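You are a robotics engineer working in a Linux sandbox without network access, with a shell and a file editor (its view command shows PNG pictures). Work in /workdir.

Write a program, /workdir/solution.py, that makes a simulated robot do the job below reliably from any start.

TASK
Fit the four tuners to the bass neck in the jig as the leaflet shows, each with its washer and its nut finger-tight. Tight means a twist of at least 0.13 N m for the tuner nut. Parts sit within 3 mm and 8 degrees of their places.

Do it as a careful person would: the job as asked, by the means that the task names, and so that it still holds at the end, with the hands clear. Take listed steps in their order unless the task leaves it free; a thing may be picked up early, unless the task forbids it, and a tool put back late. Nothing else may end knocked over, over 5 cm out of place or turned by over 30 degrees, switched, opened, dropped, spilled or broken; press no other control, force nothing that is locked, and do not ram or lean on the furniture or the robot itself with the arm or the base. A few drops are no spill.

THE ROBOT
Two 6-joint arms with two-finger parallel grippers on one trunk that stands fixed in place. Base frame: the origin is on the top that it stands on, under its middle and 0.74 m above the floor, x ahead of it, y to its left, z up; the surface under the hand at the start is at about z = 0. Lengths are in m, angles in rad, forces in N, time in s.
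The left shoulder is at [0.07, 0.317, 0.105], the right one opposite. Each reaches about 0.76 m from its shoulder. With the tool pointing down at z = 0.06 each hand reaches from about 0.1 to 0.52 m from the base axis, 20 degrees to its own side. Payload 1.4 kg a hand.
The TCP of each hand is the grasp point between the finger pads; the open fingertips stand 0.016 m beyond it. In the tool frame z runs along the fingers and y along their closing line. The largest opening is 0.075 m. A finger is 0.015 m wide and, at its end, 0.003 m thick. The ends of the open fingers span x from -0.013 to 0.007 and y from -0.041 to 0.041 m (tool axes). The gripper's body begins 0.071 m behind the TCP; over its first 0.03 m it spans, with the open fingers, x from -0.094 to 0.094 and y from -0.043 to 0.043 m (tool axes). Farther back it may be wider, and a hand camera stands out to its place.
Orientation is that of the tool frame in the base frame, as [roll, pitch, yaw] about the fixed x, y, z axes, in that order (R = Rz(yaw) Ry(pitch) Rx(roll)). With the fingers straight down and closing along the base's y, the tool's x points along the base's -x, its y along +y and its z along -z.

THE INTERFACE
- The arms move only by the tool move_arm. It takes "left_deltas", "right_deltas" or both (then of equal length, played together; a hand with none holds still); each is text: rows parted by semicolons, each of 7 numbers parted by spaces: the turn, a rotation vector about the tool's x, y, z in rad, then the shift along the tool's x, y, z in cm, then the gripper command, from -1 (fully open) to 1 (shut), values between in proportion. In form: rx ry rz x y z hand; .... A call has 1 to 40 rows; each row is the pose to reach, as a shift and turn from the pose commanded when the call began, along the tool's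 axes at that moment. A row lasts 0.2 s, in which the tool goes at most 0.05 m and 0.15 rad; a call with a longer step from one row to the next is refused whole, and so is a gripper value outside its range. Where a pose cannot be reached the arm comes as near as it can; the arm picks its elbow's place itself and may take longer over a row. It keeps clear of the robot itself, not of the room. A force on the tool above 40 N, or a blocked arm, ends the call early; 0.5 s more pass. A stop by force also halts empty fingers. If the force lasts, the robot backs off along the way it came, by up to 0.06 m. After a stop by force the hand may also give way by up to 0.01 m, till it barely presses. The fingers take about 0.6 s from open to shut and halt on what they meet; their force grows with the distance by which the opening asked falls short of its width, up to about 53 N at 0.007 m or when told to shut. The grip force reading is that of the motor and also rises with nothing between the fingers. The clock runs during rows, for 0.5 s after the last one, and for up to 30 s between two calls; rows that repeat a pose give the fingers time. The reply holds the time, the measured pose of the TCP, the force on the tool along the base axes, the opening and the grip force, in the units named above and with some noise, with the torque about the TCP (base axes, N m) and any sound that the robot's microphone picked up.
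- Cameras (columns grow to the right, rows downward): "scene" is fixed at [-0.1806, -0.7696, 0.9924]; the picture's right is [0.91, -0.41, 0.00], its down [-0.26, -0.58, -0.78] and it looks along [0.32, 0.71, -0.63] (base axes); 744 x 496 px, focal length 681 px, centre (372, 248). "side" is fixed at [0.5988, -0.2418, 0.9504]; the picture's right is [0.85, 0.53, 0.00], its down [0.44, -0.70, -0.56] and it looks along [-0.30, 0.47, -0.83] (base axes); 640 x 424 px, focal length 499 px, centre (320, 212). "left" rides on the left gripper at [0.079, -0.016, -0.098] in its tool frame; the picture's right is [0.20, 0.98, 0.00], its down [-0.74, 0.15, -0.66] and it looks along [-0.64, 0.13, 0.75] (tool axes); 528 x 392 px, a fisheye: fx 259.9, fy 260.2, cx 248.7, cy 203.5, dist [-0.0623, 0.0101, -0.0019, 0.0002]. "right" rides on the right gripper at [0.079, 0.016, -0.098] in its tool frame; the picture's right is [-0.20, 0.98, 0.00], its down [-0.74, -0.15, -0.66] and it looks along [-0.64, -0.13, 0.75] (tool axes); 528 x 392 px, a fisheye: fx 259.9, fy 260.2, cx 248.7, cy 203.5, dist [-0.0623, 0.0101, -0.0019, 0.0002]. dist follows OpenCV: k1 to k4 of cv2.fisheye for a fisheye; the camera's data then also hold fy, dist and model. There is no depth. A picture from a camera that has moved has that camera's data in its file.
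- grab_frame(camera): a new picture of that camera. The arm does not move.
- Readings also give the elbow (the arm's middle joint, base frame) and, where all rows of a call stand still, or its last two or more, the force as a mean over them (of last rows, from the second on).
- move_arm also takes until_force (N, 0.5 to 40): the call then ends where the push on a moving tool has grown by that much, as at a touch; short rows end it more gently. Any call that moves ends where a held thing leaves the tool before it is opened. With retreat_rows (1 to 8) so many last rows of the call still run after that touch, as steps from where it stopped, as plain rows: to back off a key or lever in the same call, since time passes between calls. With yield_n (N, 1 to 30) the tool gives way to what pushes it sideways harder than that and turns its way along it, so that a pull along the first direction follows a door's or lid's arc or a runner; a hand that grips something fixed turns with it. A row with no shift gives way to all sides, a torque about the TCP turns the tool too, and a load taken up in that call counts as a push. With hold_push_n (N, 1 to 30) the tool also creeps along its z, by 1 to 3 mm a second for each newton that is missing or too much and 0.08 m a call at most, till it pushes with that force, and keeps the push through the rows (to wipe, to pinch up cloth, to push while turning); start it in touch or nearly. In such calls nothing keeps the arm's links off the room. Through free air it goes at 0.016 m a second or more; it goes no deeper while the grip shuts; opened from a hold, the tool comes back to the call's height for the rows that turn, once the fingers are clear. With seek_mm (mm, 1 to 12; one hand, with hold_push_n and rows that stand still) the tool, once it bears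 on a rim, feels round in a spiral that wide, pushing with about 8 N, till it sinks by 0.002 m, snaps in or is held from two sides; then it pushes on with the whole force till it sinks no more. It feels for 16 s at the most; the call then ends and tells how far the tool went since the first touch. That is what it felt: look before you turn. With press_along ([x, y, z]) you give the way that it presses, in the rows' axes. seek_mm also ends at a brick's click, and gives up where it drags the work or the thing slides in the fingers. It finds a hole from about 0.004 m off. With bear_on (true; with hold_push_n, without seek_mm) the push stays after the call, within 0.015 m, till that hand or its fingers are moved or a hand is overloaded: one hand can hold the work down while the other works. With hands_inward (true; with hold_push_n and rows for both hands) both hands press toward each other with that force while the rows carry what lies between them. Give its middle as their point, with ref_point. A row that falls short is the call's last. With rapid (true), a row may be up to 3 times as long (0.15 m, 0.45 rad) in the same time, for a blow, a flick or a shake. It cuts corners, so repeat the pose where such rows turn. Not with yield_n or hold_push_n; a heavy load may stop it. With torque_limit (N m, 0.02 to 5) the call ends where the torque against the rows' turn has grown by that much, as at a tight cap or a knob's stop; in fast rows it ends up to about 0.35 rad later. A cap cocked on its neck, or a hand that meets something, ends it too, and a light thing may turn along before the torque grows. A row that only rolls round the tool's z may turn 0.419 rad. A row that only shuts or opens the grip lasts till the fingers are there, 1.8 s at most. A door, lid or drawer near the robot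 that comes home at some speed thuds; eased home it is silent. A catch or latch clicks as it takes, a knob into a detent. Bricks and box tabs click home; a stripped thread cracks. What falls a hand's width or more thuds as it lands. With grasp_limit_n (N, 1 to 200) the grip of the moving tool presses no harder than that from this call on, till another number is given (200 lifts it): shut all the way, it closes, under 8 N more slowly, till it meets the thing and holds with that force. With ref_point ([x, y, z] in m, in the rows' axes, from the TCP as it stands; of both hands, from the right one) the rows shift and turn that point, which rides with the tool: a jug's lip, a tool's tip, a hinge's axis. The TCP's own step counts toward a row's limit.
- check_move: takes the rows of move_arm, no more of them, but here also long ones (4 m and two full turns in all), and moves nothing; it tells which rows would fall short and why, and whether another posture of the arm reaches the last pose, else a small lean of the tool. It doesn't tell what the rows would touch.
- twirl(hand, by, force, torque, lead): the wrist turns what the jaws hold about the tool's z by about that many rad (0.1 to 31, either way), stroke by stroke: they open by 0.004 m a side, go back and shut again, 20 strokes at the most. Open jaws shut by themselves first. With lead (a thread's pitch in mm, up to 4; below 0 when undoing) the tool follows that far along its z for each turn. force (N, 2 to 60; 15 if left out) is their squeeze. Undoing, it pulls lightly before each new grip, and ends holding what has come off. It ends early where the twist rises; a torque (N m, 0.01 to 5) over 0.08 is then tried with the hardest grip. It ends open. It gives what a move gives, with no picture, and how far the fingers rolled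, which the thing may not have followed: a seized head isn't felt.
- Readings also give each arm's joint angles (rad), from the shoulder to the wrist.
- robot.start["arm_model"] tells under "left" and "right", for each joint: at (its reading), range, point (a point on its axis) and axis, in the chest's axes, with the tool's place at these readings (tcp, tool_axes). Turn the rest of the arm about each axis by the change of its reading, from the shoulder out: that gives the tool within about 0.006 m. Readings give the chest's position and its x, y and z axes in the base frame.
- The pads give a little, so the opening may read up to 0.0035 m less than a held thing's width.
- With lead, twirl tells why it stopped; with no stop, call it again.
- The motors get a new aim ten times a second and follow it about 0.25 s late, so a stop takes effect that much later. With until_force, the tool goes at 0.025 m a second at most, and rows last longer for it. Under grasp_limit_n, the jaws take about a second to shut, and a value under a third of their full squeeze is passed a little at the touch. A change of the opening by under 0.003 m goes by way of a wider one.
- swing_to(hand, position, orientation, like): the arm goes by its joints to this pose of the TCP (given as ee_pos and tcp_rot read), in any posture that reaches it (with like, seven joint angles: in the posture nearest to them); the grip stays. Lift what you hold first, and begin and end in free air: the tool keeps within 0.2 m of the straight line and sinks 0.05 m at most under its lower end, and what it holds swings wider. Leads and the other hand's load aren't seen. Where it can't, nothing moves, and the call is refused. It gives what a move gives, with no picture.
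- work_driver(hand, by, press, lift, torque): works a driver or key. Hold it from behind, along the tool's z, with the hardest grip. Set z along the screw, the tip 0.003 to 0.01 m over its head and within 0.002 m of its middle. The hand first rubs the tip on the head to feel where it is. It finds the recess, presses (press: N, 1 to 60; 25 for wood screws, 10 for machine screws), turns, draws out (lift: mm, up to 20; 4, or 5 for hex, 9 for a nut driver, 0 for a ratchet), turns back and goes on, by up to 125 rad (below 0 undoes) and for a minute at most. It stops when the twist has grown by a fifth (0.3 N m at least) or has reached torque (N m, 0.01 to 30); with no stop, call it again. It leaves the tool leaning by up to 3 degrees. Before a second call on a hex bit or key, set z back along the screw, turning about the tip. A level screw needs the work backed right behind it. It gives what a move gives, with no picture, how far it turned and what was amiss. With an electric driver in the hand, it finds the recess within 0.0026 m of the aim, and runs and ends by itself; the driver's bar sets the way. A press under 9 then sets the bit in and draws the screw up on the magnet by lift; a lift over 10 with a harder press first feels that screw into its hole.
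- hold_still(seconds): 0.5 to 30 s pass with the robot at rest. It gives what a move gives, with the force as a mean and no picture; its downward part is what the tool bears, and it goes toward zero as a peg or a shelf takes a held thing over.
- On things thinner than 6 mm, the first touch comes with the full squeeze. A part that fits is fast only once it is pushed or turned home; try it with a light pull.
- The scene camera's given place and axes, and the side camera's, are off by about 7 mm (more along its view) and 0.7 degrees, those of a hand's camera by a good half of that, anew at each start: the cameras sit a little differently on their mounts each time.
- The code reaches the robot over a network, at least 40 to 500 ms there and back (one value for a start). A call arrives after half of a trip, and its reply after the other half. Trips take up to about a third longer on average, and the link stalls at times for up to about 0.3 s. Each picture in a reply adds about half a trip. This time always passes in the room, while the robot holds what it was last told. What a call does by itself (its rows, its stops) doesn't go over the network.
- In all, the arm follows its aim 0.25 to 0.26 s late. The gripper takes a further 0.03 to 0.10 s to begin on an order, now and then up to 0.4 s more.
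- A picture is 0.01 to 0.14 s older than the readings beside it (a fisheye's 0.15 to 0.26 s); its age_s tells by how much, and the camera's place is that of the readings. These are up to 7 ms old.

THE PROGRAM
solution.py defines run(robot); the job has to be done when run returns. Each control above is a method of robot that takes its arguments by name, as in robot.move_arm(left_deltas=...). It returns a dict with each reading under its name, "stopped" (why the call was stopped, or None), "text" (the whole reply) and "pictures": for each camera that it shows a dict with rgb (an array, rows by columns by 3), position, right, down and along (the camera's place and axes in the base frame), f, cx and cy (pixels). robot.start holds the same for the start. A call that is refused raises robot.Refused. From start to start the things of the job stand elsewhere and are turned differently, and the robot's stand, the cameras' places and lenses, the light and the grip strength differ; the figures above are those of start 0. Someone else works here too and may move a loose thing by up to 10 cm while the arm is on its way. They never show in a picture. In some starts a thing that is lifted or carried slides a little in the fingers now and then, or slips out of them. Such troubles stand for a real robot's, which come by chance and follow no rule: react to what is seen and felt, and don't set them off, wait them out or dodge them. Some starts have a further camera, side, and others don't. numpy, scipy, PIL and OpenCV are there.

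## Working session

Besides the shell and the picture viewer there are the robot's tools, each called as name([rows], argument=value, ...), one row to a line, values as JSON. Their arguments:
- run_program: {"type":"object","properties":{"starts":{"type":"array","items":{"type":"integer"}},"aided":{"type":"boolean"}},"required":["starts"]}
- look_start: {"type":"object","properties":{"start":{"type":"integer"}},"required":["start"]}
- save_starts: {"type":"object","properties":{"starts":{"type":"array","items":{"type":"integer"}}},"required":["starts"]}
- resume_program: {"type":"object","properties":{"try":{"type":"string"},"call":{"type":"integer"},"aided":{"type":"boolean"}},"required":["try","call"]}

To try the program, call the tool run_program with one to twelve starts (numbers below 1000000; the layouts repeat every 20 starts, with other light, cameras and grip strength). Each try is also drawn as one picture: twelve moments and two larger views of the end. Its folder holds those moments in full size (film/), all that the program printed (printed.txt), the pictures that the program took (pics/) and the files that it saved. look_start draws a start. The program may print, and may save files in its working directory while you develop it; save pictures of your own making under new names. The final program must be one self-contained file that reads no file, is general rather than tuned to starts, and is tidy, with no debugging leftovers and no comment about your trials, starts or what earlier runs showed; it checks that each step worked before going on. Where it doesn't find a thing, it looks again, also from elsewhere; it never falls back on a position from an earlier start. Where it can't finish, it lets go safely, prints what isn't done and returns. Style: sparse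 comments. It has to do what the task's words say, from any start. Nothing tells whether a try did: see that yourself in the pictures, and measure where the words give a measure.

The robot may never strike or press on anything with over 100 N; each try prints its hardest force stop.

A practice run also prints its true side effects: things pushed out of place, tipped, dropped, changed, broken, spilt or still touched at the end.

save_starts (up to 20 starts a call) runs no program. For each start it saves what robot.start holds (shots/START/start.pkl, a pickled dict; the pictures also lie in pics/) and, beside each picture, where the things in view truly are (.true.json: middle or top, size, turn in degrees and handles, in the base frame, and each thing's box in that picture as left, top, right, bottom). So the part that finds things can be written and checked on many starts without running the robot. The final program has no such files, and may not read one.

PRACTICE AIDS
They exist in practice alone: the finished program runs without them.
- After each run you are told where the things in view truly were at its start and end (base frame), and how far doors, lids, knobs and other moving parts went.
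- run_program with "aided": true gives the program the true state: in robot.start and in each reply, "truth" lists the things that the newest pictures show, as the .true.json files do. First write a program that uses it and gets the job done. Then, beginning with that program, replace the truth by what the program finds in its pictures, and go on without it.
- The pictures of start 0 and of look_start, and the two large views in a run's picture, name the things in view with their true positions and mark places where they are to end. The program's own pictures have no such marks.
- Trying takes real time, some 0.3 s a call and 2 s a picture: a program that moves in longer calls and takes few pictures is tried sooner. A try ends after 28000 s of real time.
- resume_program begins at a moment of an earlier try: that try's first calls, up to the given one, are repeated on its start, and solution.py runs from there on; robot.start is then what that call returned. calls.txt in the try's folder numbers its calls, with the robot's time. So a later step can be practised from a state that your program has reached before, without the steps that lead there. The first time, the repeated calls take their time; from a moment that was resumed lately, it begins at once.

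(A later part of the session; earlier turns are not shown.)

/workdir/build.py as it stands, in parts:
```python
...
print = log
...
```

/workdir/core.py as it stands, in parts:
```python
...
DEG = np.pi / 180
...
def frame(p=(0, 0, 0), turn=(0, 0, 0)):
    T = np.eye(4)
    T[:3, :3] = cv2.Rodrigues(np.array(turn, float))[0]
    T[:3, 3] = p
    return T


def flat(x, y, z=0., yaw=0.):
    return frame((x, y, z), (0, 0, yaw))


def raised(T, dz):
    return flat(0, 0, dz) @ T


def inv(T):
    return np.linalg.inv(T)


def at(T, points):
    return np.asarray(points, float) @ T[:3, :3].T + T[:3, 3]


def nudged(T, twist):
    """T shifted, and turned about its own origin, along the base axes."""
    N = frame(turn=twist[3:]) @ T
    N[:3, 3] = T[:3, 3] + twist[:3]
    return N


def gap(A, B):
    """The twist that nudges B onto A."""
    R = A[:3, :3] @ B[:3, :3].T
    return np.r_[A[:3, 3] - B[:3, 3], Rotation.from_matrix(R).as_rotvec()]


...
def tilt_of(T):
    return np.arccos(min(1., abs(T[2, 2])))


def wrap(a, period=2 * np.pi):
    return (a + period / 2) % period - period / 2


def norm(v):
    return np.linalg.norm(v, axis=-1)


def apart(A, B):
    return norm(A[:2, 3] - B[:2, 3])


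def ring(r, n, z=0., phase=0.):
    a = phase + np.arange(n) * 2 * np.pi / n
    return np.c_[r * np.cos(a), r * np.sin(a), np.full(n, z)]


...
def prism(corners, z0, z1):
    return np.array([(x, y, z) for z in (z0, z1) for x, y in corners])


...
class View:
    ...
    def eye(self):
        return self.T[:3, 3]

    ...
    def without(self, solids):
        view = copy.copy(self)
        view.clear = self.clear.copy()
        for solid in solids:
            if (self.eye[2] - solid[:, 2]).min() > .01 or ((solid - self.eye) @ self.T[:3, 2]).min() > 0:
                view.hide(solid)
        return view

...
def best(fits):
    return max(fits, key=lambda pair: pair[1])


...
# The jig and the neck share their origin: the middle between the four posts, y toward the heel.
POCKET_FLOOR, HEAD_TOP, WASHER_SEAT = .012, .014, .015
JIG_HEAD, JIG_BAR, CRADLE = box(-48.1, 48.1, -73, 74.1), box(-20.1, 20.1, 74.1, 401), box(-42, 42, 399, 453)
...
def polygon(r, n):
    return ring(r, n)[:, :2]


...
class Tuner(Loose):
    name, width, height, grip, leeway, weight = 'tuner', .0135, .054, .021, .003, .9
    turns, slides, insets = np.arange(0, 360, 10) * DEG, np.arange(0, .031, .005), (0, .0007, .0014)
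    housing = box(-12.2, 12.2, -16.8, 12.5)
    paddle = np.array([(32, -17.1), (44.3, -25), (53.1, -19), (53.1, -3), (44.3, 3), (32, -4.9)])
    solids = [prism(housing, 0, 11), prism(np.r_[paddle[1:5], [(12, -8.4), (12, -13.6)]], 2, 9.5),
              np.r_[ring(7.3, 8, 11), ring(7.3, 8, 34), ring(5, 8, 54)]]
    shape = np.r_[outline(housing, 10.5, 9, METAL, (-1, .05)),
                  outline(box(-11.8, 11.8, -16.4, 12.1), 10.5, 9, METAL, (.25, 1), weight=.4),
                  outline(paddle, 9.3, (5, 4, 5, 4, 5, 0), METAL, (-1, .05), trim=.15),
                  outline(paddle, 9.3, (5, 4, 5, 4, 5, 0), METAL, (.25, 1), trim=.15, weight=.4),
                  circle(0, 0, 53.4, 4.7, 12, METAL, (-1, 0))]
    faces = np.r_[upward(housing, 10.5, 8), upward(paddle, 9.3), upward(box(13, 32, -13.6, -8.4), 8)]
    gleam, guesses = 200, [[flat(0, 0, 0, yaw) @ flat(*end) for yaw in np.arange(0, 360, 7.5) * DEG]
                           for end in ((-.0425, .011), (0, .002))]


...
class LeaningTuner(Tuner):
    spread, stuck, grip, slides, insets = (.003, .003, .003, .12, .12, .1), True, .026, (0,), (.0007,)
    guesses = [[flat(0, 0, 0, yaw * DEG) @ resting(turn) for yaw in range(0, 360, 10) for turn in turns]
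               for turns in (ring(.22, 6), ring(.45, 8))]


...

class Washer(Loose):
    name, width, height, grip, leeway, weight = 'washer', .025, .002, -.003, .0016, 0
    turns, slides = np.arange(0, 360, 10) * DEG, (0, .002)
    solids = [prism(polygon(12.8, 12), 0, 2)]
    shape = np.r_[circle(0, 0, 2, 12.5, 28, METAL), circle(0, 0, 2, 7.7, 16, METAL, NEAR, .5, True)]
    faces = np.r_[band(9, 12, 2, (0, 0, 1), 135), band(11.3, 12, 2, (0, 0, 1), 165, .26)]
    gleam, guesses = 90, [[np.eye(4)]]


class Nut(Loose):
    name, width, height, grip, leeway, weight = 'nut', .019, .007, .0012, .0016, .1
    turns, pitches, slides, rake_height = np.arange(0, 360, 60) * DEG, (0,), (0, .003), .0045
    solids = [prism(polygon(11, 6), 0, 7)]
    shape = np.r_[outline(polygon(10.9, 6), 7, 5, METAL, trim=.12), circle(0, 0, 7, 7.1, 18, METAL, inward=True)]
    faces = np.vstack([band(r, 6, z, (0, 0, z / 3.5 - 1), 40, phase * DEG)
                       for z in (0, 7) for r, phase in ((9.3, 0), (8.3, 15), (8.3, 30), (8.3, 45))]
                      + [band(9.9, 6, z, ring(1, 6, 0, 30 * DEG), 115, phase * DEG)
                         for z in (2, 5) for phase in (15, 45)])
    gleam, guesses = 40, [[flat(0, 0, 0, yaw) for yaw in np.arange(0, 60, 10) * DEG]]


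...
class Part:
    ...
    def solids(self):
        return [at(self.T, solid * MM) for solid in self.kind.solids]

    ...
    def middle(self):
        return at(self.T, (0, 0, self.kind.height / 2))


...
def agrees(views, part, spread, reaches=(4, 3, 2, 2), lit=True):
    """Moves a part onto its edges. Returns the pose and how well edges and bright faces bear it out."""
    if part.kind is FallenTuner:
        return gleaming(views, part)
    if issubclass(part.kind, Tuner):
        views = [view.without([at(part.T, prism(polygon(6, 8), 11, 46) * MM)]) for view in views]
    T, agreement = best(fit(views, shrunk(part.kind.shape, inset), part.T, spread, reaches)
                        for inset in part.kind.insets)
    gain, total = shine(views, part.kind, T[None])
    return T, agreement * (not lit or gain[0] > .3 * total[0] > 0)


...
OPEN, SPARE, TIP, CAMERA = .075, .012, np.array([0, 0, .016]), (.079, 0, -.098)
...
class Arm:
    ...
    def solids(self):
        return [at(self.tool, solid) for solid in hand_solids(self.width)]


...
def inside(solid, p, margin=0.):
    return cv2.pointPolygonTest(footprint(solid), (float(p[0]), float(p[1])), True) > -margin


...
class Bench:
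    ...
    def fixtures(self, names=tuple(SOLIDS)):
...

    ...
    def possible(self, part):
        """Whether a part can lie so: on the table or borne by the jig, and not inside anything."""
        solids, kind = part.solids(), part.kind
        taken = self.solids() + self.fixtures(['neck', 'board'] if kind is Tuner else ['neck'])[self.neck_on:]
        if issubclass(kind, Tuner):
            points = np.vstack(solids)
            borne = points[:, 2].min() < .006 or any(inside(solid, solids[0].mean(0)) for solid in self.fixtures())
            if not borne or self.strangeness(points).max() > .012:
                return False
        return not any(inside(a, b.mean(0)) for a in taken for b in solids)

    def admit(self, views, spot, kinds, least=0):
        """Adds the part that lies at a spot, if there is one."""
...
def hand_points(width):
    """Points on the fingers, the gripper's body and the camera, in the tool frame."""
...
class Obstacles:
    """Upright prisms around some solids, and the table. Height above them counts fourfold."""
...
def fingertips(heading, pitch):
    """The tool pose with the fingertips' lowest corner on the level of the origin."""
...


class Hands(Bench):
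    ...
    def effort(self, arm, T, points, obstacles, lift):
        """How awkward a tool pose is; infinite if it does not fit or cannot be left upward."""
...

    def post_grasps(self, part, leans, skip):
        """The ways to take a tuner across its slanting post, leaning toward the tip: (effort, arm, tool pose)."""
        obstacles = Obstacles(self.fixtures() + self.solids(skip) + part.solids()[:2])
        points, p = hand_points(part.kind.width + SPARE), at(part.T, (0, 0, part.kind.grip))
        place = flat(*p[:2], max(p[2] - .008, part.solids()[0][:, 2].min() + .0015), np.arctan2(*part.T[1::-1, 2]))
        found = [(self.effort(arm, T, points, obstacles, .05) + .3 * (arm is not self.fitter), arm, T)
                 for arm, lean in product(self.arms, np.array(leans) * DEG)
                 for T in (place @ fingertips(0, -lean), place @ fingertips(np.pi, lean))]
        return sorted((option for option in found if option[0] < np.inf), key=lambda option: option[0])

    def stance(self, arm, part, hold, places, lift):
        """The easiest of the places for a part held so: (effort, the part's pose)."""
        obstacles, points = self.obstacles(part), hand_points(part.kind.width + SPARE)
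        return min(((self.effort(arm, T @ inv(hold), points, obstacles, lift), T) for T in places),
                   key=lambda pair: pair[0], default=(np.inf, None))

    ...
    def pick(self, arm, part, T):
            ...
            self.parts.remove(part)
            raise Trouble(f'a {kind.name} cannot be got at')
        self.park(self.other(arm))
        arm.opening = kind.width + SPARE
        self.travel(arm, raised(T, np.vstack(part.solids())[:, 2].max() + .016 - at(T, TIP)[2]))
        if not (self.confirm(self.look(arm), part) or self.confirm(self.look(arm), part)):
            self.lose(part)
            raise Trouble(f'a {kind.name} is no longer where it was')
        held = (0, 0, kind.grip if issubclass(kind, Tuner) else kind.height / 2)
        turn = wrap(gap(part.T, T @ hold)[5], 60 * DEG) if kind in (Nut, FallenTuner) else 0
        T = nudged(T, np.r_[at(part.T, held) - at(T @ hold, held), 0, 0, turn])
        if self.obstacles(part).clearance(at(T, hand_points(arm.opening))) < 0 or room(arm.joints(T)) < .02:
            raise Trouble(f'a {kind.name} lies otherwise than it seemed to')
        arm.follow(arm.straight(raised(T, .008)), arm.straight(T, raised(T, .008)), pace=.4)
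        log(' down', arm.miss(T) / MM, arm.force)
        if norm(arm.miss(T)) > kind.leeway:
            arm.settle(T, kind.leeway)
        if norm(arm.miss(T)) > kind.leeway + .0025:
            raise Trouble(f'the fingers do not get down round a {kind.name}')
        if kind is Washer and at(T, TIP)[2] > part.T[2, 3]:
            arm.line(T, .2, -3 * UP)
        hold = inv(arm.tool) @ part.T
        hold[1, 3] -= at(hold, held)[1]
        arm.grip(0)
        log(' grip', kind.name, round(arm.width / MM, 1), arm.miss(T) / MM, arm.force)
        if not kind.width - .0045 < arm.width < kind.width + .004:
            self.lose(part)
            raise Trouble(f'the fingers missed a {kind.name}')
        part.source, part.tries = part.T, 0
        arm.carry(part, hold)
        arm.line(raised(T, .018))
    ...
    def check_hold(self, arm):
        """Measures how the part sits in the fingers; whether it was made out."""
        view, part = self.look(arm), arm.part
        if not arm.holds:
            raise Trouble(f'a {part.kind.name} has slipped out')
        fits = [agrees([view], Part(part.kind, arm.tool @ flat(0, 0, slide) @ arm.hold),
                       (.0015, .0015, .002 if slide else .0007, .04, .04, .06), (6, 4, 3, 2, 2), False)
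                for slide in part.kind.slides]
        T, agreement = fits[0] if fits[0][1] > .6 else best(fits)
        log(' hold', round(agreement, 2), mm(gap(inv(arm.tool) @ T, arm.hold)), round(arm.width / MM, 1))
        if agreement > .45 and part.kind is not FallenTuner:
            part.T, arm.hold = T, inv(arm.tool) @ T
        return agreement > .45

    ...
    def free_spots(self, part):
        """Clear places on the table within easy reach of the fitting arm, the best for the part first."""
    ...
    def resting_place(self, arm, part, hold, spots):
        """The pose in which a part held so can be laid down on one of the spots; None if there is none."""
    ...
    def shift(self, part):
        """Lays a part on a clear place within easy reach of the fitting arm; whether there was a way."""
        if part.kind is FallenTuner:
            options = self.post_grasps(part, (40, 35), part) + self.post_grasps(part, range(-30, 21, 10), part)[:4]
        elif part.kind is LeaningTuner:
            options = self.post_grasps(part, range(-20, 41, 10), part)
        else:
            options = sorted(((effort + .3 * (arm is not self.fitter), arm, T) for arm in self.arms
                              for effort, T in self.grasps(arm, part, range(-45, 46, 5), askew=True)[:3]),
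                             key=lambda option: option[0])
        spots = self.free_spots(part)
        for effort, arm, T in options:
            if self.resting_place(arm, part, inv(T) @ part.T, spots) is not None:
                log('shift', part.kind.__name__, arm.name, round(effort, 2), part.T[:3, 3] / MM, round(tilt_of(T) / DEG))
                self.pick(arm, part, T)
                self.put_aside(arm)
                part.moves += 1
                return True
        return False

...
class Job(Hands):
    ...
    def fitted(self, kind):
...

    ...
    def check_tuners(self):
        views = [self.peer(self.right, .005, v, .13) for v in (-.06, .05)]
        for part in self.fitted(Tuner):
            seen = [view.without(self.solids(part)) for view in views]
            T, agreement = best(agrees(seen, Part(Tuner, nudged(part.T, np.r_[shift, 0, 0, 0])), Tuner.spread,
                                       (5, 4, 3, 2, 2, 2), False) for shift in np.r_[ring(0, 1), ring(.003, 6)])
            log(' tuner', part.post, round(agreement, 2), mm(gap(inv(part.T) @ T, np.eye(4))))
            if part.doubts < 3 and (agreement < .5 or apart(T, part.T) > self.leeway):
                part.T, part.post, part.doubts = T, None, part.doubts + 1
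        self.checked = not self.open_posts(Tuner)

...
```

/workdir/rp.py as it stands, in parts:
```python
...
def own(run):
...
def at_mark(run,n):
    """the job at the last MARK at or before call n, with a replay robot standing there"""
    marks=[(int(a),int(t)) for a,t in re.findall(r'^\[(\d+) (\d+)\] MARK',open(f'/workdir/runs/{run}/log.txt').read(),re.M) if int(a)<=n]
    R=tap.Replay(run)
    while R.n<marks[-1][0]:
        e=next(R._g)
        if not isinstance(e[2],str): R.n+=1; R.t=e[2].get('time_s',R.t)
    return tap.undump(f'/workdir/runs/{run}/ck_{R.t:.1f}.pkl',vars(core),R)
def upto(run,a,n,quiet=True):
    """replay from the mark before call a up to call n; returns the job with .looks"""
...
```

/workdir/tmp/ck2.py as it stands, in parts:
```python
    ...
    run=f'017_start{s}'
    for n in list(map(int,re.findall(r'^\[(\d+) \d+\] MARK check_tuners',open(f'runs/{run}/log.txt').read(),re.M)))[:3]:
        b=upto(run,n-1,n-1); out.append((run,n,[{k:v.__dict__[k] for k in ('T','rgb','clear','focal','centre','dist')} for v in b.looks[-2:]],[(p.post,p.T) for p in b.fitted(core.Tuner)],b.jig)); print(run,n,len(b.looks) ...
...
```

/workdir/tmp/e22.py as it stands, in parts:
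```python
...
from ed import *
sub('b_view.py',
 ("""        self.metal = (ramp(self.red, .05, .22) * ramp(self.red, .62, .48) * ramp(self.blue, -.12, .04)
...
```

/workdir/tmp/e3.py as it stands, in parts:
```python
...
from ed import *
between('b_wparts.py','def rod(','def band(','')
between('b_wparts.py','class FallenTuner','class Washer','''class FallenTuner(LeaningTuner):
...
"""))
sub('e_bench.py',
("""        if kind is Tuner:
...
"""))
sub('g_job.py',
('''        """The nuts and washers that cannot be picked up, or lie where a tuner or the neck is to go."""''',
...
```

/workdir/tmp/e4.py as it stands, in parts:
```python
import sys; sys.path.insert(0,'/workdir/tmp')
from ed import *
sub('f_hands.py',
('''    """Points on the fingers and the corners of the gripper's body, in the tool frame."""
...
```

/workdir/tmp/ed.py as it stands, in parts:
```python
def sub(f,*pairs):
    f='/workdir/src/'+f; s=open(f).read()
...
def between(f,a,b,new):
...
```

View /workdir/v/a.png

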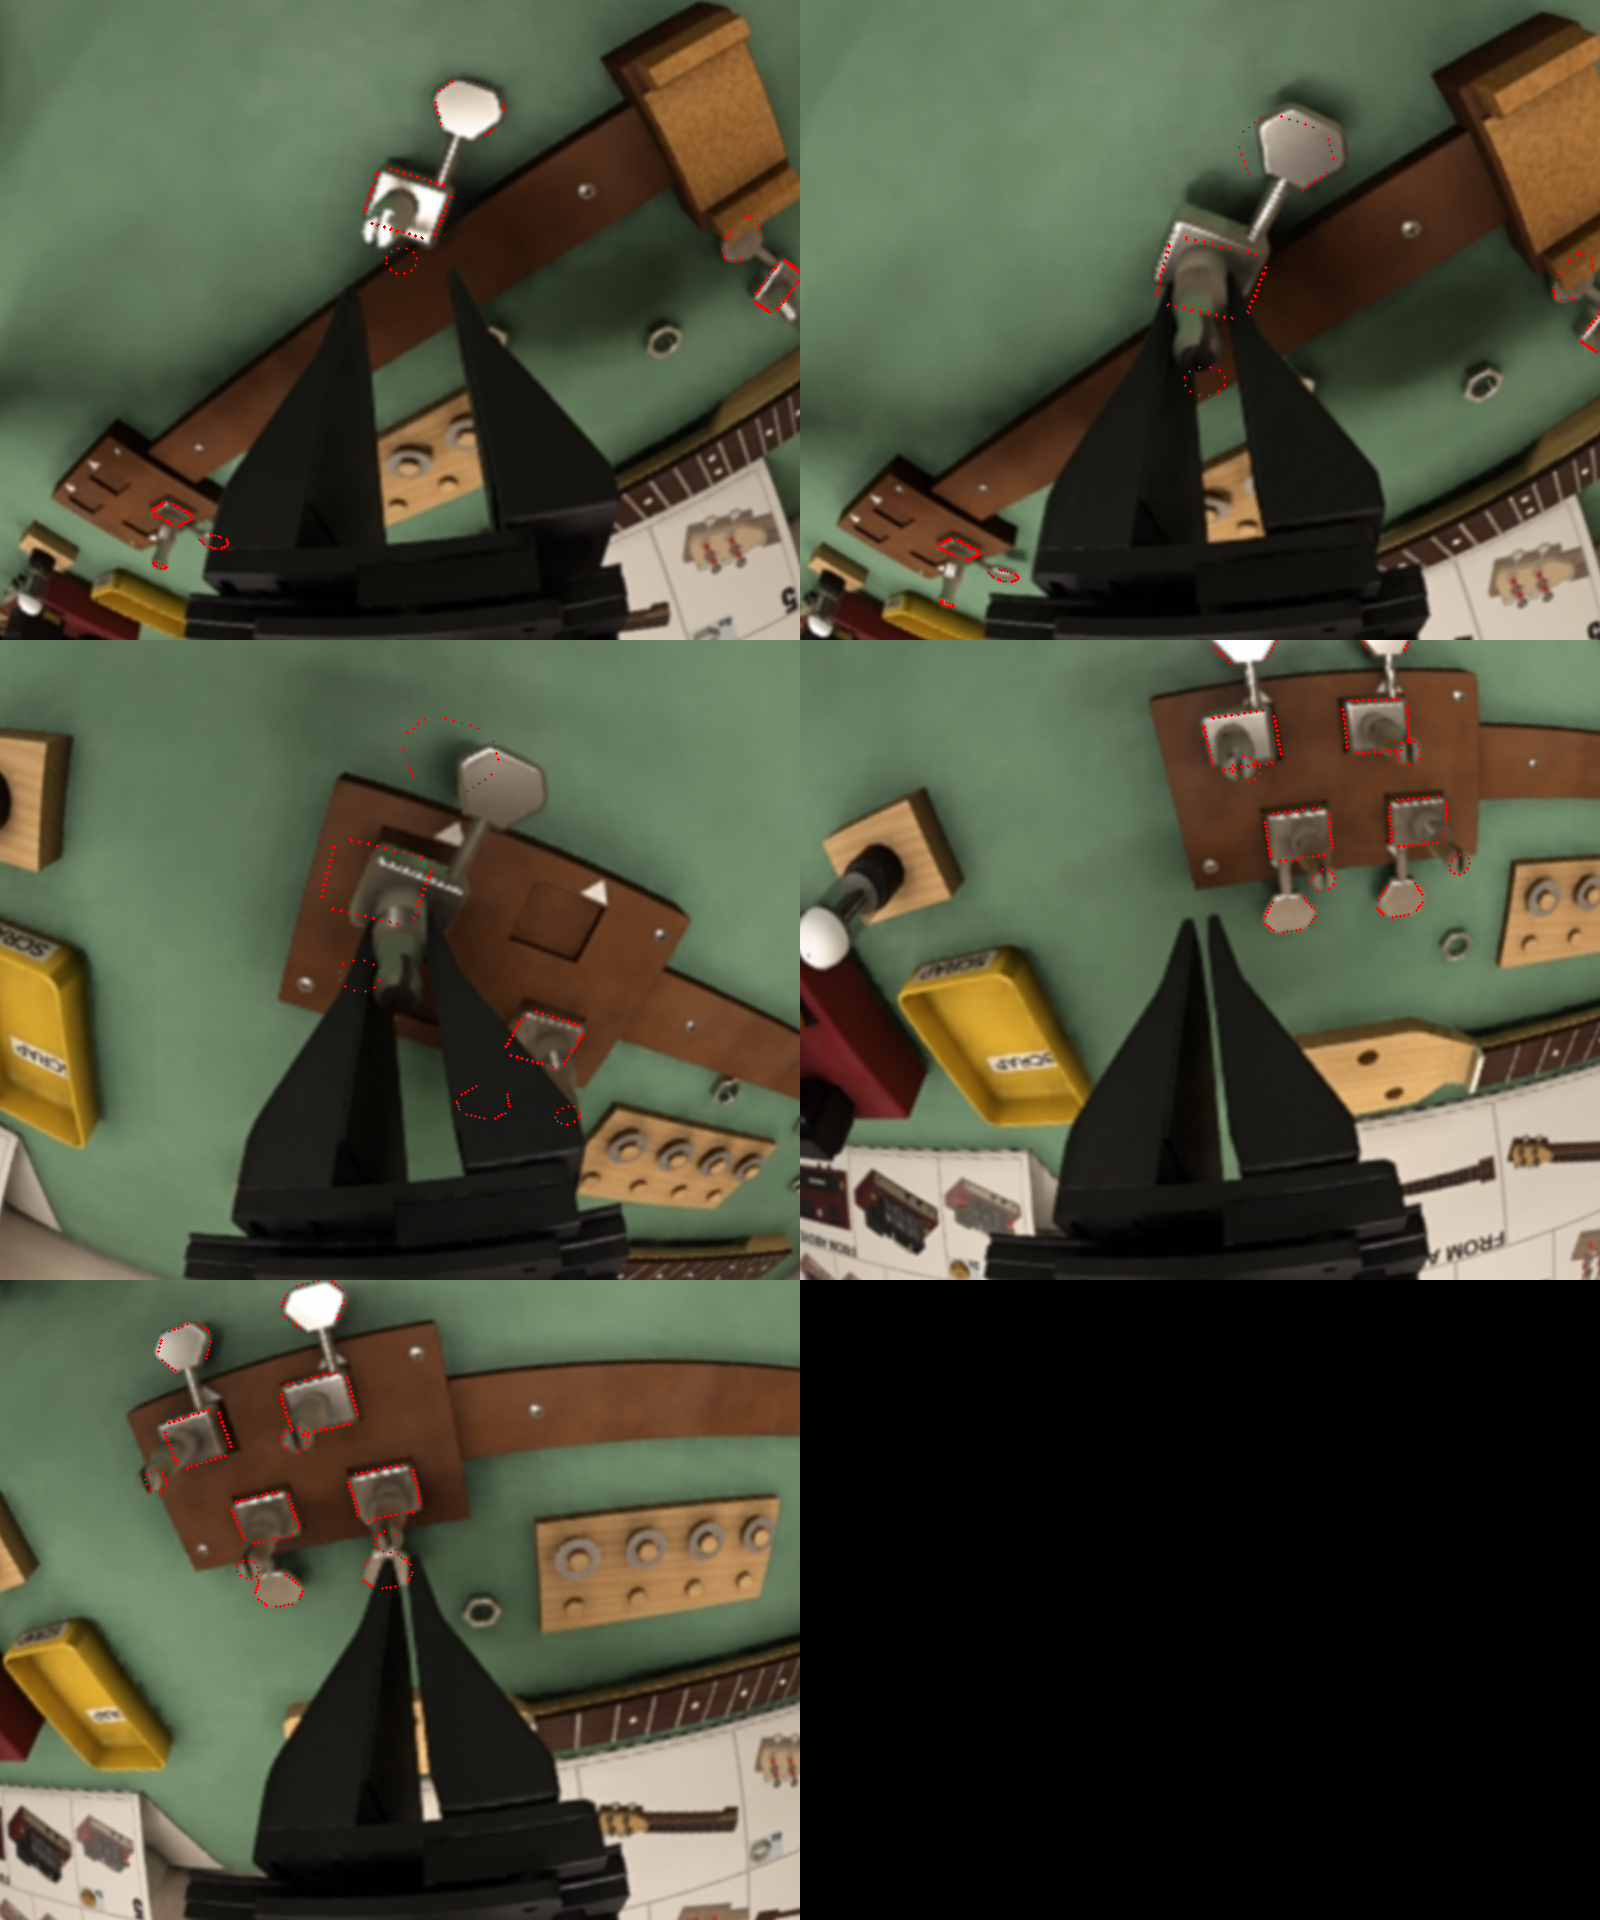

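```bash
cd /workdir; export OMP_NUM_THREADS=1 OPENBLAS_NUM_THREADS=1; cat > tmp/h2.py <<'E'
import sys; sys.path.insert(0,'/workdir')
from rp import *
import pickle,glob
out=[]
for run in sys.argv[1:]:
    log=open(f'runs/{run}/log.txt').read()
    for n in re.findall(r'^\[(\d+) \d+\] MARK check_tuners',log,re.M):
        n=int(n); own(run)
        try: b=upto(run,n-1,n-1)
        except Exception as e: print(run,e); continue
        views=b.looks[-2:]
        for part in b.fitted(core.Tuner):
            seen=[v.without(b.solids(part)) for v in views]
            T,a=core.best(core.agrees(seen,core.Part(core.Tuner,core.nudged(part.T,np.r_[s,0,0,0])),core.Tuner.spread,(5,4,3,2,2,2),False) for s in np.r_[ring(0,1),ring(.003,6)])
            T2,a2=core.best(core.agrees(seen,core.Part(core.Tuner,core.raised(T,z)),(.003,.003,.003,.06,.06,.1),(4,3,2,2,2),False) for z in (0,.002,.004))
            T3,a3=core.agrees(seen,core.Part(core.Tuner,core.raised(T,.004)),core.Tuner.spread,(4,3,2,2,2),False)
            print(run,n,part.post,f'{a:.2f} {a3:.2f} {a2:.2f}',gap(inv(part.T)@T2,np.eye(4))*np.repeat([1000,57.3],3),flush=True)
E
(python tmp/h2.py 026_start{1,2,3,5,7,8} 025_start{60,62,63} > tmp/h2a.txt 2>&1 &) ; python tmp/h2.py 025_start{65,66,68,69,71,72,78,84} > tmp/h2b.txt 2>&1; sleep 5; cat tmp/h2a.txt tmp/h2b.txt
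```

```text
026_start2 252 3 0.94 0.65 0.96 [-0.7 -0.5 -1.2 -0.1  0.6 -0.4]
026_start2 252 1 0.80 0.52 0.85 [-0.4 -0.8  1.8  0.1  1.3  1.6]
026_start2 252 2 0.94 0.72 0.96 [ 0.1 -0.1 -0.  -0.3  1.1  1.1]
026_start2 252 0 0.94 0.78 0.96 [ 0.1 -0.   0.   0.1  1.  -1.9]
026_start3 247 0 0.93 0.73 0.93 [ 0.4  0.2 -0.7 -0.1  0.9 -1.2]
026_start3 247 1 0.66 0.72 0.80 [ 1.8  1.   5.  -0.1  1.4 -1. ]
026_start3 247 2 0.95 0.71 0.97 [ 0.2  0.2 -0.3  0.2  1.2  1.7]
026_start3 247 3 0.88 0.67 0.92 [-0.3  1.2  2.5  1.8  2.3 -1.3]
026_start8 200 2 0.96 0.73 0.94 [-0.5  0.   0.6  0.4  0.6  1.3]
026_start8 200 3 0.98 0.71 0.98 [-0.3  0.2 -1.4 -0.2 -0.9  0.4]
026_start8 200 1 0.74 0.49 0.74 [-0.7  1.4 -2.2 -1.4 -0.8 -2.4]
026_start8 200 0 0.98 0.65 0.96 [-0.4 -0.3  0.3  0.5  0.7  0.9]
025_start60 156 3 0.85 0.51 0.81 [ 0.6  0.5 -2.  -0.6 -3.2  0.4]
025_start60 156 2 0.95 0.74 0.99 [ 0.   0.2  0.  -0.3  1.4  0.6]
025_start60 156 0 0.92 0.74 0.95 [ 0.5  0.2 -0.1 -0.1  1.1 -0.5]
025_start60 156 1 0.70 0.59 0.71 [-0.8 -0.9  1.   0.5  1.1  1.4]
025_start62 195 3 0.95 0.64 0.96 [-0.7 -0.1 -1.1  0.5  0.8  0.1]
025_start62 195 1 0.83 0.53 0.84 [-0.2  0.2 -0.3 -0.4  0.3  0.3]
025_start62 195 2 0.96 0.74 0.98 [-0.2 -0.  -0.1 -0.2  1.1  0.7]
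025_start62 195 0 0.96 0.75 0.97 [-0.1  0.1 -0.3 -0.3  1.  -0.3]
025_start63 233 1 0.82 0.55 0.83 [-0.8 -1.2  0.2 -1.   1.4  1.9]
025_start63 233 0 0.95 0.65 0.97 [ 0.3 -0.  -0.5  0.2  0.7  1.6]
025_start63 233 3 0.98 0.68 0.98 [-1.6 -0.2 -4.   0.6  0.2 -0.9]
025_start63 233 2 0.93 0.77 0.95 [ 0.3  0.2 -0.7  0.4  0.9  1.3]
025_start66 344 2 0.97 0.73 0.97 [-0.3  0.   0.2  0.1  0.8  0.9]
025_start66 344 0 0.99 0.67 0.96 [-0.4  0.2  0.   0.2  0.8 -0.4]
025_start66 344 3 1.00 0.62 1.00 [-0.9  0.5 -2.9  0.9  0.3 -2.1]
025_start66 344 1 0.85 0.59 0.88 [-0.2  0.1 -0.2 -0.8  0.1  0.9]
025_start68 198 0 0.96 0.79 0.95 [-0.2 -0.2  0.3 -0.1  1.1  1.3]
025_start68 198 1 0.77 0.47 0.78 [-0.1 -0.6  1.3 -0.1  0.3  1.1]
025_start68 198 2 0.93 0.74 0.97 [-0.1 -0.3 -0.1  0.1  1.1  1.8]
025_start68 198 3 0.94 0.66 0.98 [-0.8  0.3 -1.2  0.3  0.3  0.1]
025_start69 216 1 0.63 0.54 0.64 [-0.4 -1.2  0.7 -1.   0.6  0.8]
025_start69 216 3 0.96 0.56 0.96 [-1.  -0.1 -3.8  1.1  0.2  0. ]
025_start69 216 0 0.92 0.67 0.96 [-0.1  0.2 -0.5  0.1  0.8 -0.3]
025_start69 216 2 0.93 0.75 0.95 [-0.1  0.5 -0.3  0.3  1.1  1.2]
025_start71 216 0 0.93 0.69 0.97 [ 0.   0.1 -0.2  0.4  0.7  1.5]
025_start71 216 1 0.65 0.56 0.66 [-0.3 -0.6  0.3 -0.7 -0.   1.7]
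025_start71 216 2 0.96 0.74 0.93 [ 0.2 -0.  -0.2 -0.   1.   1.7]
025_start71 216 3 0.89 0.64 0.95 [-1.2  0.1 -2.9  1.3  0.3 -0.4]
025_start72 211 1 0.78 0.61 0.84 [-0.6 -0.3  1.4  0.4  1.   1.7]
025_start72 211 3 1.00 0.67 1.00 [-1.4 -0.2 -2.8  0.7  1.2  1.1]
025_start72 211 2 0.96 0.71 0.97 [ 0.3 -0.3  0.   0.2  1.3  0.3]
025_start72 211 0 0.94 0.69 0.96 [-0.4 -0.5  0.   0.1  1.   0.1]
025_start78 172 2 0.97 0.76 0.96 [ 0.5  0.4 -1.   0.7  0.7  1.5]
025_start78 172 3 0.86 0.61 0.95 [ 0.4 -0.  -1.4 -0.7 -1.3 -0.3]
025_start78 172 1 0.71 0.56 0.75 [-1.  -1.   0.5 -1.8  1.9  1.9]
025_start78 172 0 0.95 0.64 0.98 [ 0.4 -0.2 -1.3  0.3  0.6  0.4]
025_start84 222 0 0.92 0.77 0.93 [-0.1 -0.7 -0.9 -0.4  0.3  0. ]
025_start84 222 2 0.94 0.72 0.97 [-0.2  0.  -0.1  0.4  1.2  0.7]
025_start84 222 3 0.97 0.62 0.92 [-1.2  0.  -1.6  0.1 -0.1  0.5]
025_start84 222 1 0.75 0.53 0.78 [-0.4 -0.8  0.6  0.5  1.1  1.3]
```

```bash
cd /workdir; export OMP_NUM_THREADS=1 OPENBLAS_NUM_THREADS=1; sed -n 1,164p src/a_geo.py | grep -n -A6 "^def \(tilt_of\|apart\|ring\|down\|gap\|wrap\|flat\|frame\|yaw_of\|nudged\)" | head -90; grep -n "MARK\|rake \|Trouble" runs/025_start66/log.txt | head -50; for s in 1 5 7 2; do echo == $s; grep -n "MARK\|Trouble\|shift" runs/026_start$s/log.txt | cut -c1-120 | head -24; done
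```

```text
27:def frame(p=(0, 0, 0), turn=(0, 0, 0)):
28-    T = np.eye(4)
29-    T[:3, :3] = cv2.Rodrigues(np.array(turn, float))[0]
30-    T[:3, 3] = p
31-    return T
32-
33-
34:def flat(x, y, z=0., yaw=0.):
35-    return frame((x, y, z), (0, 0, yaw))
36-
37-
38-def raised(T, dz):
39-    return flat(0, 0, dz) @ T
40-
--
50:def nudged(T, twist):
51-    """T shifted, and turned about its own origin, along the base axes."""
52-    N = frame(turn=twist[3:]) @ T
53-    N[:3, 3] = T[:3, 3] + twist[:3]
54-    return N
55-
56-
57:def gap(A, B):
58-    """The twist that nudges B onto A."""
59-    R = A[:3, :3] @ B[:3, :3].T
60-    return np.r_[A[:3, 3] - B[:3, 3], Rotation.from_matrix(R).as_rotvec()]
61-
62-
63:def yaw_of(T):
64-    return np.arctan2(T[1, 0], T[0, 0])
65-
66-
67:def tilt_of(T):
68-    return np.arccos(min(1., abs(T[2, 2])))
69-
70-
71:def wrap(a, period=2 * np.pi):
72-    return (a + period / 2) % period - period / 2
73-
74-
75-def norm(v):
76-    return np.linalg.norm(v, axis=-1)
77-
--
79:def apart(A, B):
80-    return norm(A[:2, 3] - B[:2, 3])
81-
82-
83:def ring(r, n, z=0., phase=0.):
84-    a = phase + np.arange(n) * 2 * np.pi / n
85-    return np.c_[r * np.cos(a), r * np.sin(a), np.full(n, z)]
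86-
87-
88-def box(x0, x1, y0, y1):
89-    return np.array([(x0, y0), (x1, y0), (x1, y1), (x0, y1)])
--
99:def down(p, heading=0., pitch=0.):
100-    """Tool pose with the fingers down; the hand camera looks along the heading."""
101-    return flat(*p, heading) @ frame(turn=(0, -pitch, 0)) @ FLIP
102-
103-
104-# ---------------------------------------------------------------- arm model
105-
19:[33 78] MARK survey
21:[33 78] rake LeaningNut right 18.65 [279.4 -77.1   8.5] [16.6 11.2  0. ] [17, 17, 11, 11, 11, 11, 8, 3, 3, 3]
25:[41 103] MARK tidy
30:[48 128] MARK seek
55:[78 206] MARK seat_tuner
80:[109 290] MARK seat_tuner
104:[139 370] MARK seat_tuner
114:[147 394] Trouble: the left arm stopped: stopped in row 11 (left hand): the held thing left the tool; the commanded pose is now the measured one.
115:[150 398] MARK recover
120:[158 417] MARK seek
145:[188 493] MARK seat_tuner
155:[199 518] MARK tidy
156:[199 518] rake Nut right 15.92 [284.1 -75.1   3.5] [ 9.8 10.   0. ] [17, 14, 11, 11, 11, 4, 3, 3]
160:[206 542] MARK tidy
165:[213 561] MARK seek
167:[213 561] rake Nut right 14.96 [285.1 -73.8   3.5] [ 9.8 10.   0. ] [14, 14, 11, 11, 11, 3, 3, 3]
171:[220 586] MARK tidy
176:[227 605] MARK seek
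185:[234 633] Trouble: the fingers missed a nut.
186:[237 638] MARK recover
191:[245 666] MARK seek
193:[245 666] rake Nut right 14.09 [282.2 -75.9   3.5] [13.2  4.6  0. ] [11, 11, 11, 11, 11, 8, 3, 3]
197:[252 687] MARK tidy
202:[259 707] MARK seek
204:[259 707] rake Nut right 15.93 [283.7 -76.    3.5] [11.7  7.7  0. ] [17, 11, 11, 11, 11, 8, 3, 3]
208:[266 729] MARK tidy
213:[273 750] MARK seek
215:[273 750] rake Nut right 16.46 [285.9 -75.6   3.5] [ 9.3 10.5  0. ] [17, 17, 14, 11, 4, 4, 3, 3]
219:[280 774] MARK tidy
224:[287 792] MARK seek
226:[287 792] rake Nut right 11.11 [285.9 -75.6   3.5] [7.6 2.5 0. ] [11, 11, 11, 11, 3, 3]
230:[294 813] MARK tidy
235:[301 834] MARK seek
237:[301 834] rake Nut right 16.32 [286.4 -75.8   3.5] [ 9.2 10.5  0. ] [17, 17, 14, 11, 4, 4, 3, 3]
241:[308 860] MARK tidy
246:[315 879] MARK seek
257:[327 913] MARK tidy
267:[338 938] MARK tidy
274:[344 953] MARK check_tuners
321:[396 1071] MARK fit_neck
338:[413 1111] MARK fit_washer
356:[431 1154] MARK fit_washer
375:[450 1202] MARK fit_washer
393:[468 1246] MARK fit_washer
408:[482 1283] MARK start_nut
425:[527 1484] MARK tighten_nut
439:[541 1517] MARK start_nut
456:[586 1712] MARK tighten_nut
472:[602 1755] MARK start_nut
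490:[648 1977] MARK tighten_nut
== 1
43:[60 121] MARK drops
98:[154 342] MARK seek
100:[155 343] MARK tidy
112:[164 365] Trouble: a tuner sits oddly in the fingers.
119:[172 379] MARK recover
146:[218 474] MARK seek
161:[236 511] MARK seat_tuner
162:[236 511] shift Tuner left 0.3 [395.3 172.5  -0. ] 0
188:[267 585] MARK seat_tuner
189:[267 585] shift Tuner left 0.3 [481.5 330.9   0. ] 0
213:[296 650] MARK seat_tuner
214:[296 650] Trouble: no tuner can be picked up.
215:[298 652] MARK recover
220:[306 678] MARK seek
222:[307 679] MARK tidy
223:[307 679] Trouble: no tuner can be picked up.
224:[308 680] MARK recover
229:[315 700] MARK seek
231:[316 701] MARK tidy
232:[316 701] Trouble: no tuner can be picked up.
233:[317 702] MARK recover
238:[324 722] MARK seek
240:[325 723] MARK tidy
241:[325 723] Trouble: no tuner can be picked up.
== 5
43:[60 134] MARK drops
48:[68 162] MARK seek
50:[69 164] MARK tidy
64:[86 201] MARK seat_tuner
65:[86 201] shift Tuner left 0.3 [373.8 168.6   0. ] 0
92:[118 285] MARK seat_tuner
93:[118 285] shift Tuner left 0.37 [366.8 393.6   0. ] 0
118:[148 362] MARK seat_tuner
119:[148 362] Trouble: no tuner can be picked up.
120:[150 365] MARK recover
125:[158 394] MARK seek
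127:[159 395] MARK tidy
132:[167 421] MARK tidy
133:[167 421] Trouble: no tuner can be picked up.
134:[169 424] MARK recover
139:[177 455] MARK seek
141:[178 457] MARK tidy
142:[178 457] Trouble: no tuner can be picked up.
143:[179 458] MARK recover
148:[186 484] MARK seek
150:[187 485] MARK tidy
151:[187 485] Trouble: no tuner can be picked up.
152:[188 486] MARK recover
157:[195 510] MARK seek
== 7
43:[60 131] MARK drops
52:[73 187] MARK seek
54:[74 188] MARK tidy
73:[100 249] MARK seat_tuner
74:[100 249] shift Tuner left 0.3 [395.7 290.   -0. ] 0
111:[146 367] Trouble: a tuner does not sink into its pocket.
118:[154 383] MARK recover
131:[170 416] MARK seat_tuner
132:[170 416] shift Tuner left 0.3 [428.7 357.1  -0. ] 0
159:[202 499] MARK seat_tuner
160:[202 499] Trouble: no tuner can be picked up.
161:[204 502] MARK recover
166:[212 526] MARK seek
168:[213 528] MARK tidy
169:[213 528] Trouble: no tuner can be picked up.
170:[214 529] MARK recover
175:[221 549] MARK seek
177:[222 550] MARK tidy
178:[222 550] Trouble: no tuner can be picked up.
179:[223 551] MARK recover
184:[230 571] MARK seek
186:[231 572] MARK tidy
187:[231 572] Trouble: no tuner can be picked up.
188:[232 574] MARK recover
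== 2
43:[60 140] MARK drops
48:[68 166] MARK seek
57:[74 186] Trouble: the fingers do not get down round a tuner.
58:[76 190] MARK recover
71:[93 228] MARK seat_tuner
79:[96 234] Trouble: a tuner is no longer where it was.
80:[98 240] MARK recover
85:[105 265] MARK seek
87:[105 265] shift FallenTuner right 0.49 [277.2 -30.5  14.2] 0
99:[117 291] MARK tidy
104:[124 314] MARK seek
106:[124 314] shift FallenTuner left 2.54 [168.2 -32.8  14.2] 35
119:[138 352] MARK tidy
124:[147 378] MARK seek
138:[163 416] MARK seat_tuner
139:[163 416] shift Tuner left 0.3 [413.3 182.5  -0. ] 0
163:[192 496] MARK seat_tuner
164:[192 496] shift Tuner left 0.42 [461.1 355.1   0. ] 0
190:[223 579] MARK seat_tuner
191:[223 579] shift Nut right 0.02 [242.5 -42.3  10. ] 0
202:[235 607] MARK tidy
203:[235 607] shift Nut right 0.94 [290.9  11.2   0. ] 0
214:[247 637] MARK tidy
221:[252 649] MARK check_tuners
```

```bash
cd /workdir; export OMP_NUM_THREADS=1 OPENBLAS_NUM_THREADS=1; cp -r src tmp/src_026; cat > tmp/e40.py <<'E'
import sys; sys.path.insert(0,'/workdir/tmp')
from ed import *
sub('b_wparts.py',
("""    turns, slides, insets = np.arange(0, 360, 10) * DEG, np.arange(0, .031, .005), (0, .0007, .0014)
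""","""    turns, slides, insets = np.arange(0, 360, 10) * DEG, np.arange(0, .031, .005), (0, .0007, .0014)
    held = 0, 0, grip
"""),
("""    spread, stuck, grip, slides, insets = (.003, .003, .003, .12, .12, .1), True, .026, (0,), (.0007,)""",
 """    spread, stuck, held, slides, insets = (.003, .003, .003, .12, .12, .1), True, (0, 0, .026), (0,), (.0007,)"""),
("""class Washer(Loose):""","""class TunerByKey(FallenTuner):
    width, held = .0075, (.043, -.011, .0055)


class Washer(Loose):"""),
("""    turns, slides = np.arange(0, 360, 10) * DEG, (0, .002)
""","""    turns, slides, held = np.arange(0, 360, 10) * DEG, (0, .002), (0, 0, height / 2)
"""),
("""    solids = [prism(polygon(11, 6), 0, 7)]
""","""    solids, held = [prism(polygon(11, 6), 0, 7)], (0, 0, height / 2)
"""),
("    if part.kind is FallenTuner:\n        return gleaming","    if issubclass(part.kind, FallenTuner):\n        return gleaming"))
sub('e_bench.py',
("""                return False
        return not any(inside(a, b.mean(0)) for a in taken for b in solids)""",
"""                return False
        elif any(inside(solid, part.middle, -.003) and part.middle[2] < solid[:, 2].max() for solid in self.fixtures()):
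            return kind is Washer and part.T[2, 3] == WASHER_SEAT
        return not any(inside(a, b.mean(0)) for a in taken for b in solids)"""))
between('f_hands.py',"    def post_grasps(","    def stance(",'''    def ranked(self, poses, kind, solids):
        """The tool poses that an arm can take among the solids, easiest first: (effort, arm, tool pose)."""
        obstacles, points = Obstacles(self.fixtures() + solids), hand_points(kind.width + SPARE)
        found = [(self.effort(arm, T, points, obstacles, .05) + .3 * (arm is not self.fitter), arm, T)
                 for arm, T in product(self.arms, poses)]
        return sorted((option for option in found if option[0] < np.inf), key=lambda option: option[0])

    def post_grasps(self, tuner, leans, skip):
        """The ways to take a tuner across its slanting post, leaning toward the tip."""
        p, own = at(tuner.T, LeaningTuner.held), tuner.solids()
        place = flat(*p[:2], max(p[2] - .008, own[0][:, 2].min() + .0015), np.arctan2(*tuner.T[1::-1, 2]))
        poses = [place @ fingertips(heading, way * lean * DEG) for lean in leans for heading, way in ((0, -1), (np.pi, 1))]
        return self.ranked(poses, Tuner, self.solids(skip) + own[:2])

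    def key_grasps(self, tuner):
        """The ways to take a fallen tuner by the flat of its key."""
        post = tuner.T[:3, 2]
        place = flat(*at(tuner.T, TunerByKey.held), np.arctan2(-post[0], post[1])) @ frame(turn=(np.arcsin(post[2]), 0, 0))
        poses = [place @ flat(0, 0, z) @ fingertips(heading, pitch * DEG)
                 for z, heading, pitch in product((-.006, .002), (0, np.pi), range(-30, 31, 15))]
        return self.ranked(poses, TunerByKey, self.solids(tuner) + tuner.solids()[::2])

''')
sub('f_hands.py',
("""        held = (0, 0, kind.grip if issubclass(kind, Tuner) else kind.height / 2)
        turn = wrap(gap(part.T, T @ hold)[5], 60 * DEG) if kind in (Nut, FallenTuner) else 0
        T = nudged(T, np.r_[at(part.T, held) - at(T @ hold, held), 0, 0, turn])
""","""        turn = wrap(gap(part.T, T @ hold)[5], 60 * DEG) if issubclass(kind, (Nut, FallenTuner)) else 0
        T = nudged(T, np.r_[0, 0, 0, 0, 0, turn])
        T = frame(at(part.T, kind.held) - at(T @ hold, kind.held)) @ T
"""),
("hold[1, 3] -= at(hold, held)[1]","hold[1, 3] -= at(hold, kind.held)[1]"),
("if agreement > .45 and part.kind is not FallenTuner:","if agreement > .45 and not issubclass(part.kind, FallenTuner):"),
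("""        if part.kind is FallenTuner:
            options = self.post_grasps(part, (40, 35), part) + self.post_grasps(part, range(-30, 21, 10), part)[:4]
""","""        fallen = issubclass(part.kind, FallenTuner)
        if fallen:
            options = self.post_grasps(part, (40, 35), part) + self.key_grasps(part)[:4]
"""),
("""        for effort, arm, T in options:
            if self.resting_place""","""        for effort, arm, T in options:
            if fallen:
                part.kind = TunerByKey if abs(T[:3, 1] @ part.T[:3, 2]) > .5 else FallenTuner
            if self.resting_place"""))
sub('g_job.py',
("""            T, agreement = best(agrees(seen, Part(Tuner, nudged(part.T, np.r_[shift, 0, 0, 0])), Tuner.spread,
                                       (5, 4, 3, 2, 2, 2), False) for shift in np.r_[ring(0, 1), ring(.003, 6)])
""","""            T, agreement = best(agrees(seen, Part(Tuner, frame(shift) @ part.T), Tuner.spread, (5, 4, 3, 2, 2, 2), False)
                                for shift in np.r_[ring(0, 1), ring(.003, 6), ring(.002, 4, POCKET_DEPTH)])
"""),
("apart(T, part.T) > self.leeway)","norm(gap(T, part.T)[:3]) > self.leeway)"))
sub('b_view.py',("POCKET_FLOOR, HEAD_TOP, WASHER_SEAT = .012, .014, .015","POCKET_FLOOR, POCKET_DEPTH, HEAD_TOP, WASHER_SEAT = .012, .004, .014, .015"))
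E
python tmp/e40.py; python build.py; cat > tmp/f5.py <<'E'
import sys; sys.path.insert(0,'/workdir')
from rp import *
import core,time
for run,n in (('026_start1',306),('026_start5',177),('026_start7',212),('026_start2',105)):
    b=at_mark(run,n); b.fickle=0
    part=[p for p in b.parts if p.kind is FallenTuner][0]
    print(run,part.T[:3,3]*1000,'post',part.T[:3,2]*100,'key',part.T[:3,0]*100)
    t=time.time(); spots=b.free_spots(part); print('spots',len(spots))
    for e,arm,T in b.post_grasps(part,(40,35),part)+b.key_grasps(part)[:4]:
        part.kind = TunerByKey if abs(T[:3, 1] @ part.T[:3, 2]) > .5 else FallenTuner
        r=b.resting_place(arm,part,inv(T)@part.T,spots); print('   ',part.kind.__name__,round(e,2),arm.name,round(tilt_of(T)/DEG),at(inv(part.T)@T,TIP)*1000,None if r is None else r[:3,3]*1000,round(time.time()-t))
E
python tmp/f5.py
```

```text
026_start1 [180.5  24.2  14. ] post [-12.9  97.7 -16.8] key [-2.2 16.7 98.6]
spots 326
    TunerByKey 2.16 left 31 [ 48.  -11.    5.5] [168.3 -27.7  14. ] 2
    TunerByKey 2.16 left 31 [ 40.  -11.    5.5] [168.3 -27.7  14. ] 4
    TunerByKey 2.62 left 31 [ 40.  -11.    5.5] [181.  -27.8  14. ] 6
    TunerByKey 2.62 left 31 [ 48.  -11.    5.5] [181.  -27.8  14. ] 8
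026_start5 [206.9  68.5  14.2] post [ 93.8  30.2 -16.8] key [ 30.7 -95.2   0. ]
spots 328
    TunerByKey 0.83 left 10 [43.  -5.   5.5] [163.8  45.2  14.2] 1
    TunerByKey 0.83 left 10 [ 43.  -13.    5.5] [163.8  45.2  14.2] 2
    TunerByKey 0.89 right 10 [43.  -5.   5.5] [162.7  53.   14.2] 2
    TunerByKey 1.03 right 10 [ 43.  -13.    5.5] [162.7  53.   14.2] 3
026_start7 [352.3 174.1  14.2] post [-84.1  51.4 -16.8] key [52.1 85.3  0. ]
spots 315
    TunerByKey 1.13 left 10 [ 43.  -13.    5.5] [186.7 125.9  14.2] 1
    TunerByKey 1.13 left 10 [43.  -5.   5.5] [186.7 125.9  14.2] 2
    TunerByKey 1.31 left 10 [43.  -5.   5.5] [187.7 128.4  14.2] 2
    TunerByKey 1.31 left 10 [ 43.  -13.    5.5] [187.7 128.4  14.2] 3
026_start2 [277.2 -30.5  14.2] post [ 91.1 -37.7 -16.8] key [-38.3 -92.4   0. ]
spots 359
    TunerByKey 0.54 right 10 [43.  -5.   5.5] [162.5 -32.4  14.2] 1
    TunerByKey 0.54 right 10 [ 43.  -13.    5.5] [162.5 -32.4  14.2] 1
    TunerByKey 0.97 right 18 [43.  -6.6  5.5] [162.5 -32.4  14.2] 2
    TunerByKey 0.97 right 18 [ 43.  -14.6   5.5] [162.5 -32.4  14.2] 2
```

```bash
cd /workdir; export OMP_NUM_THREADS=1 OPENBLAS_NUM_THREADS=1; cat > tmp/e41.py <<'E'
import sys; sys.path.insert(0,'/workdir/tmp')
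from ed import *
sub('e_bench.py',
("""        elif any(inside(solid, part.middle, -.003) and part.middle[2] < solid[:, 2].max() for solid in self.fixtures()):
            return kind is Washer and part.T[2, 3] == WASHER_SEAT
""","""        elif any(inside(solid, part.middle, -.003) and part.middle[2] < solid[:, 2].max()
                 for solid in self.fixtures(['jig'])):
            return False
"""))
E
python tmp/e41.py; python build.py; python build.py dev; cat tmp/hook_drop.py >> solution.py; tail -60 solution.py | head -30
```

```text
np.set_printoptions(precision=1, suppress=True, linewidth=170, legacy='1.25')
def log(*a, **k):
    _say(f'[{_tap.n} {_tap.t:.0f}]', *a, file=_log, flush=True)
print = log
def mark(job, what):
    job.call('hold_still', seconds=.5)
    tap.dump(job, globals(), f'ck_{_tap.t:.1f}.pkl')
    log('MARK', what)
def run(robot):
    global _tap, _log
    import os
    _tap, _log = tap.Tap(robot), open('log.txt', 'w')
    try:
        if _tap.t > 1:
            name = tap.checkpoint_for(_tap.t, os.getcwd().split('start')[-1])
            open('from.txt', 'w').write(name)
            tap.undump(name, globals(), _tap).work()
        else:
            _run(_tap)
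        log('END')
    except Exception:
        log(traceback.format_exc())

_work = Job.work
def work(self):
    import os
    if not hasattr(self, 'dropped'):
        self.dropped = True
        st = int(os.getcwd().split('start')[-1]); rng = np.random.default_rng(st)
        self.survey(); done = []
```

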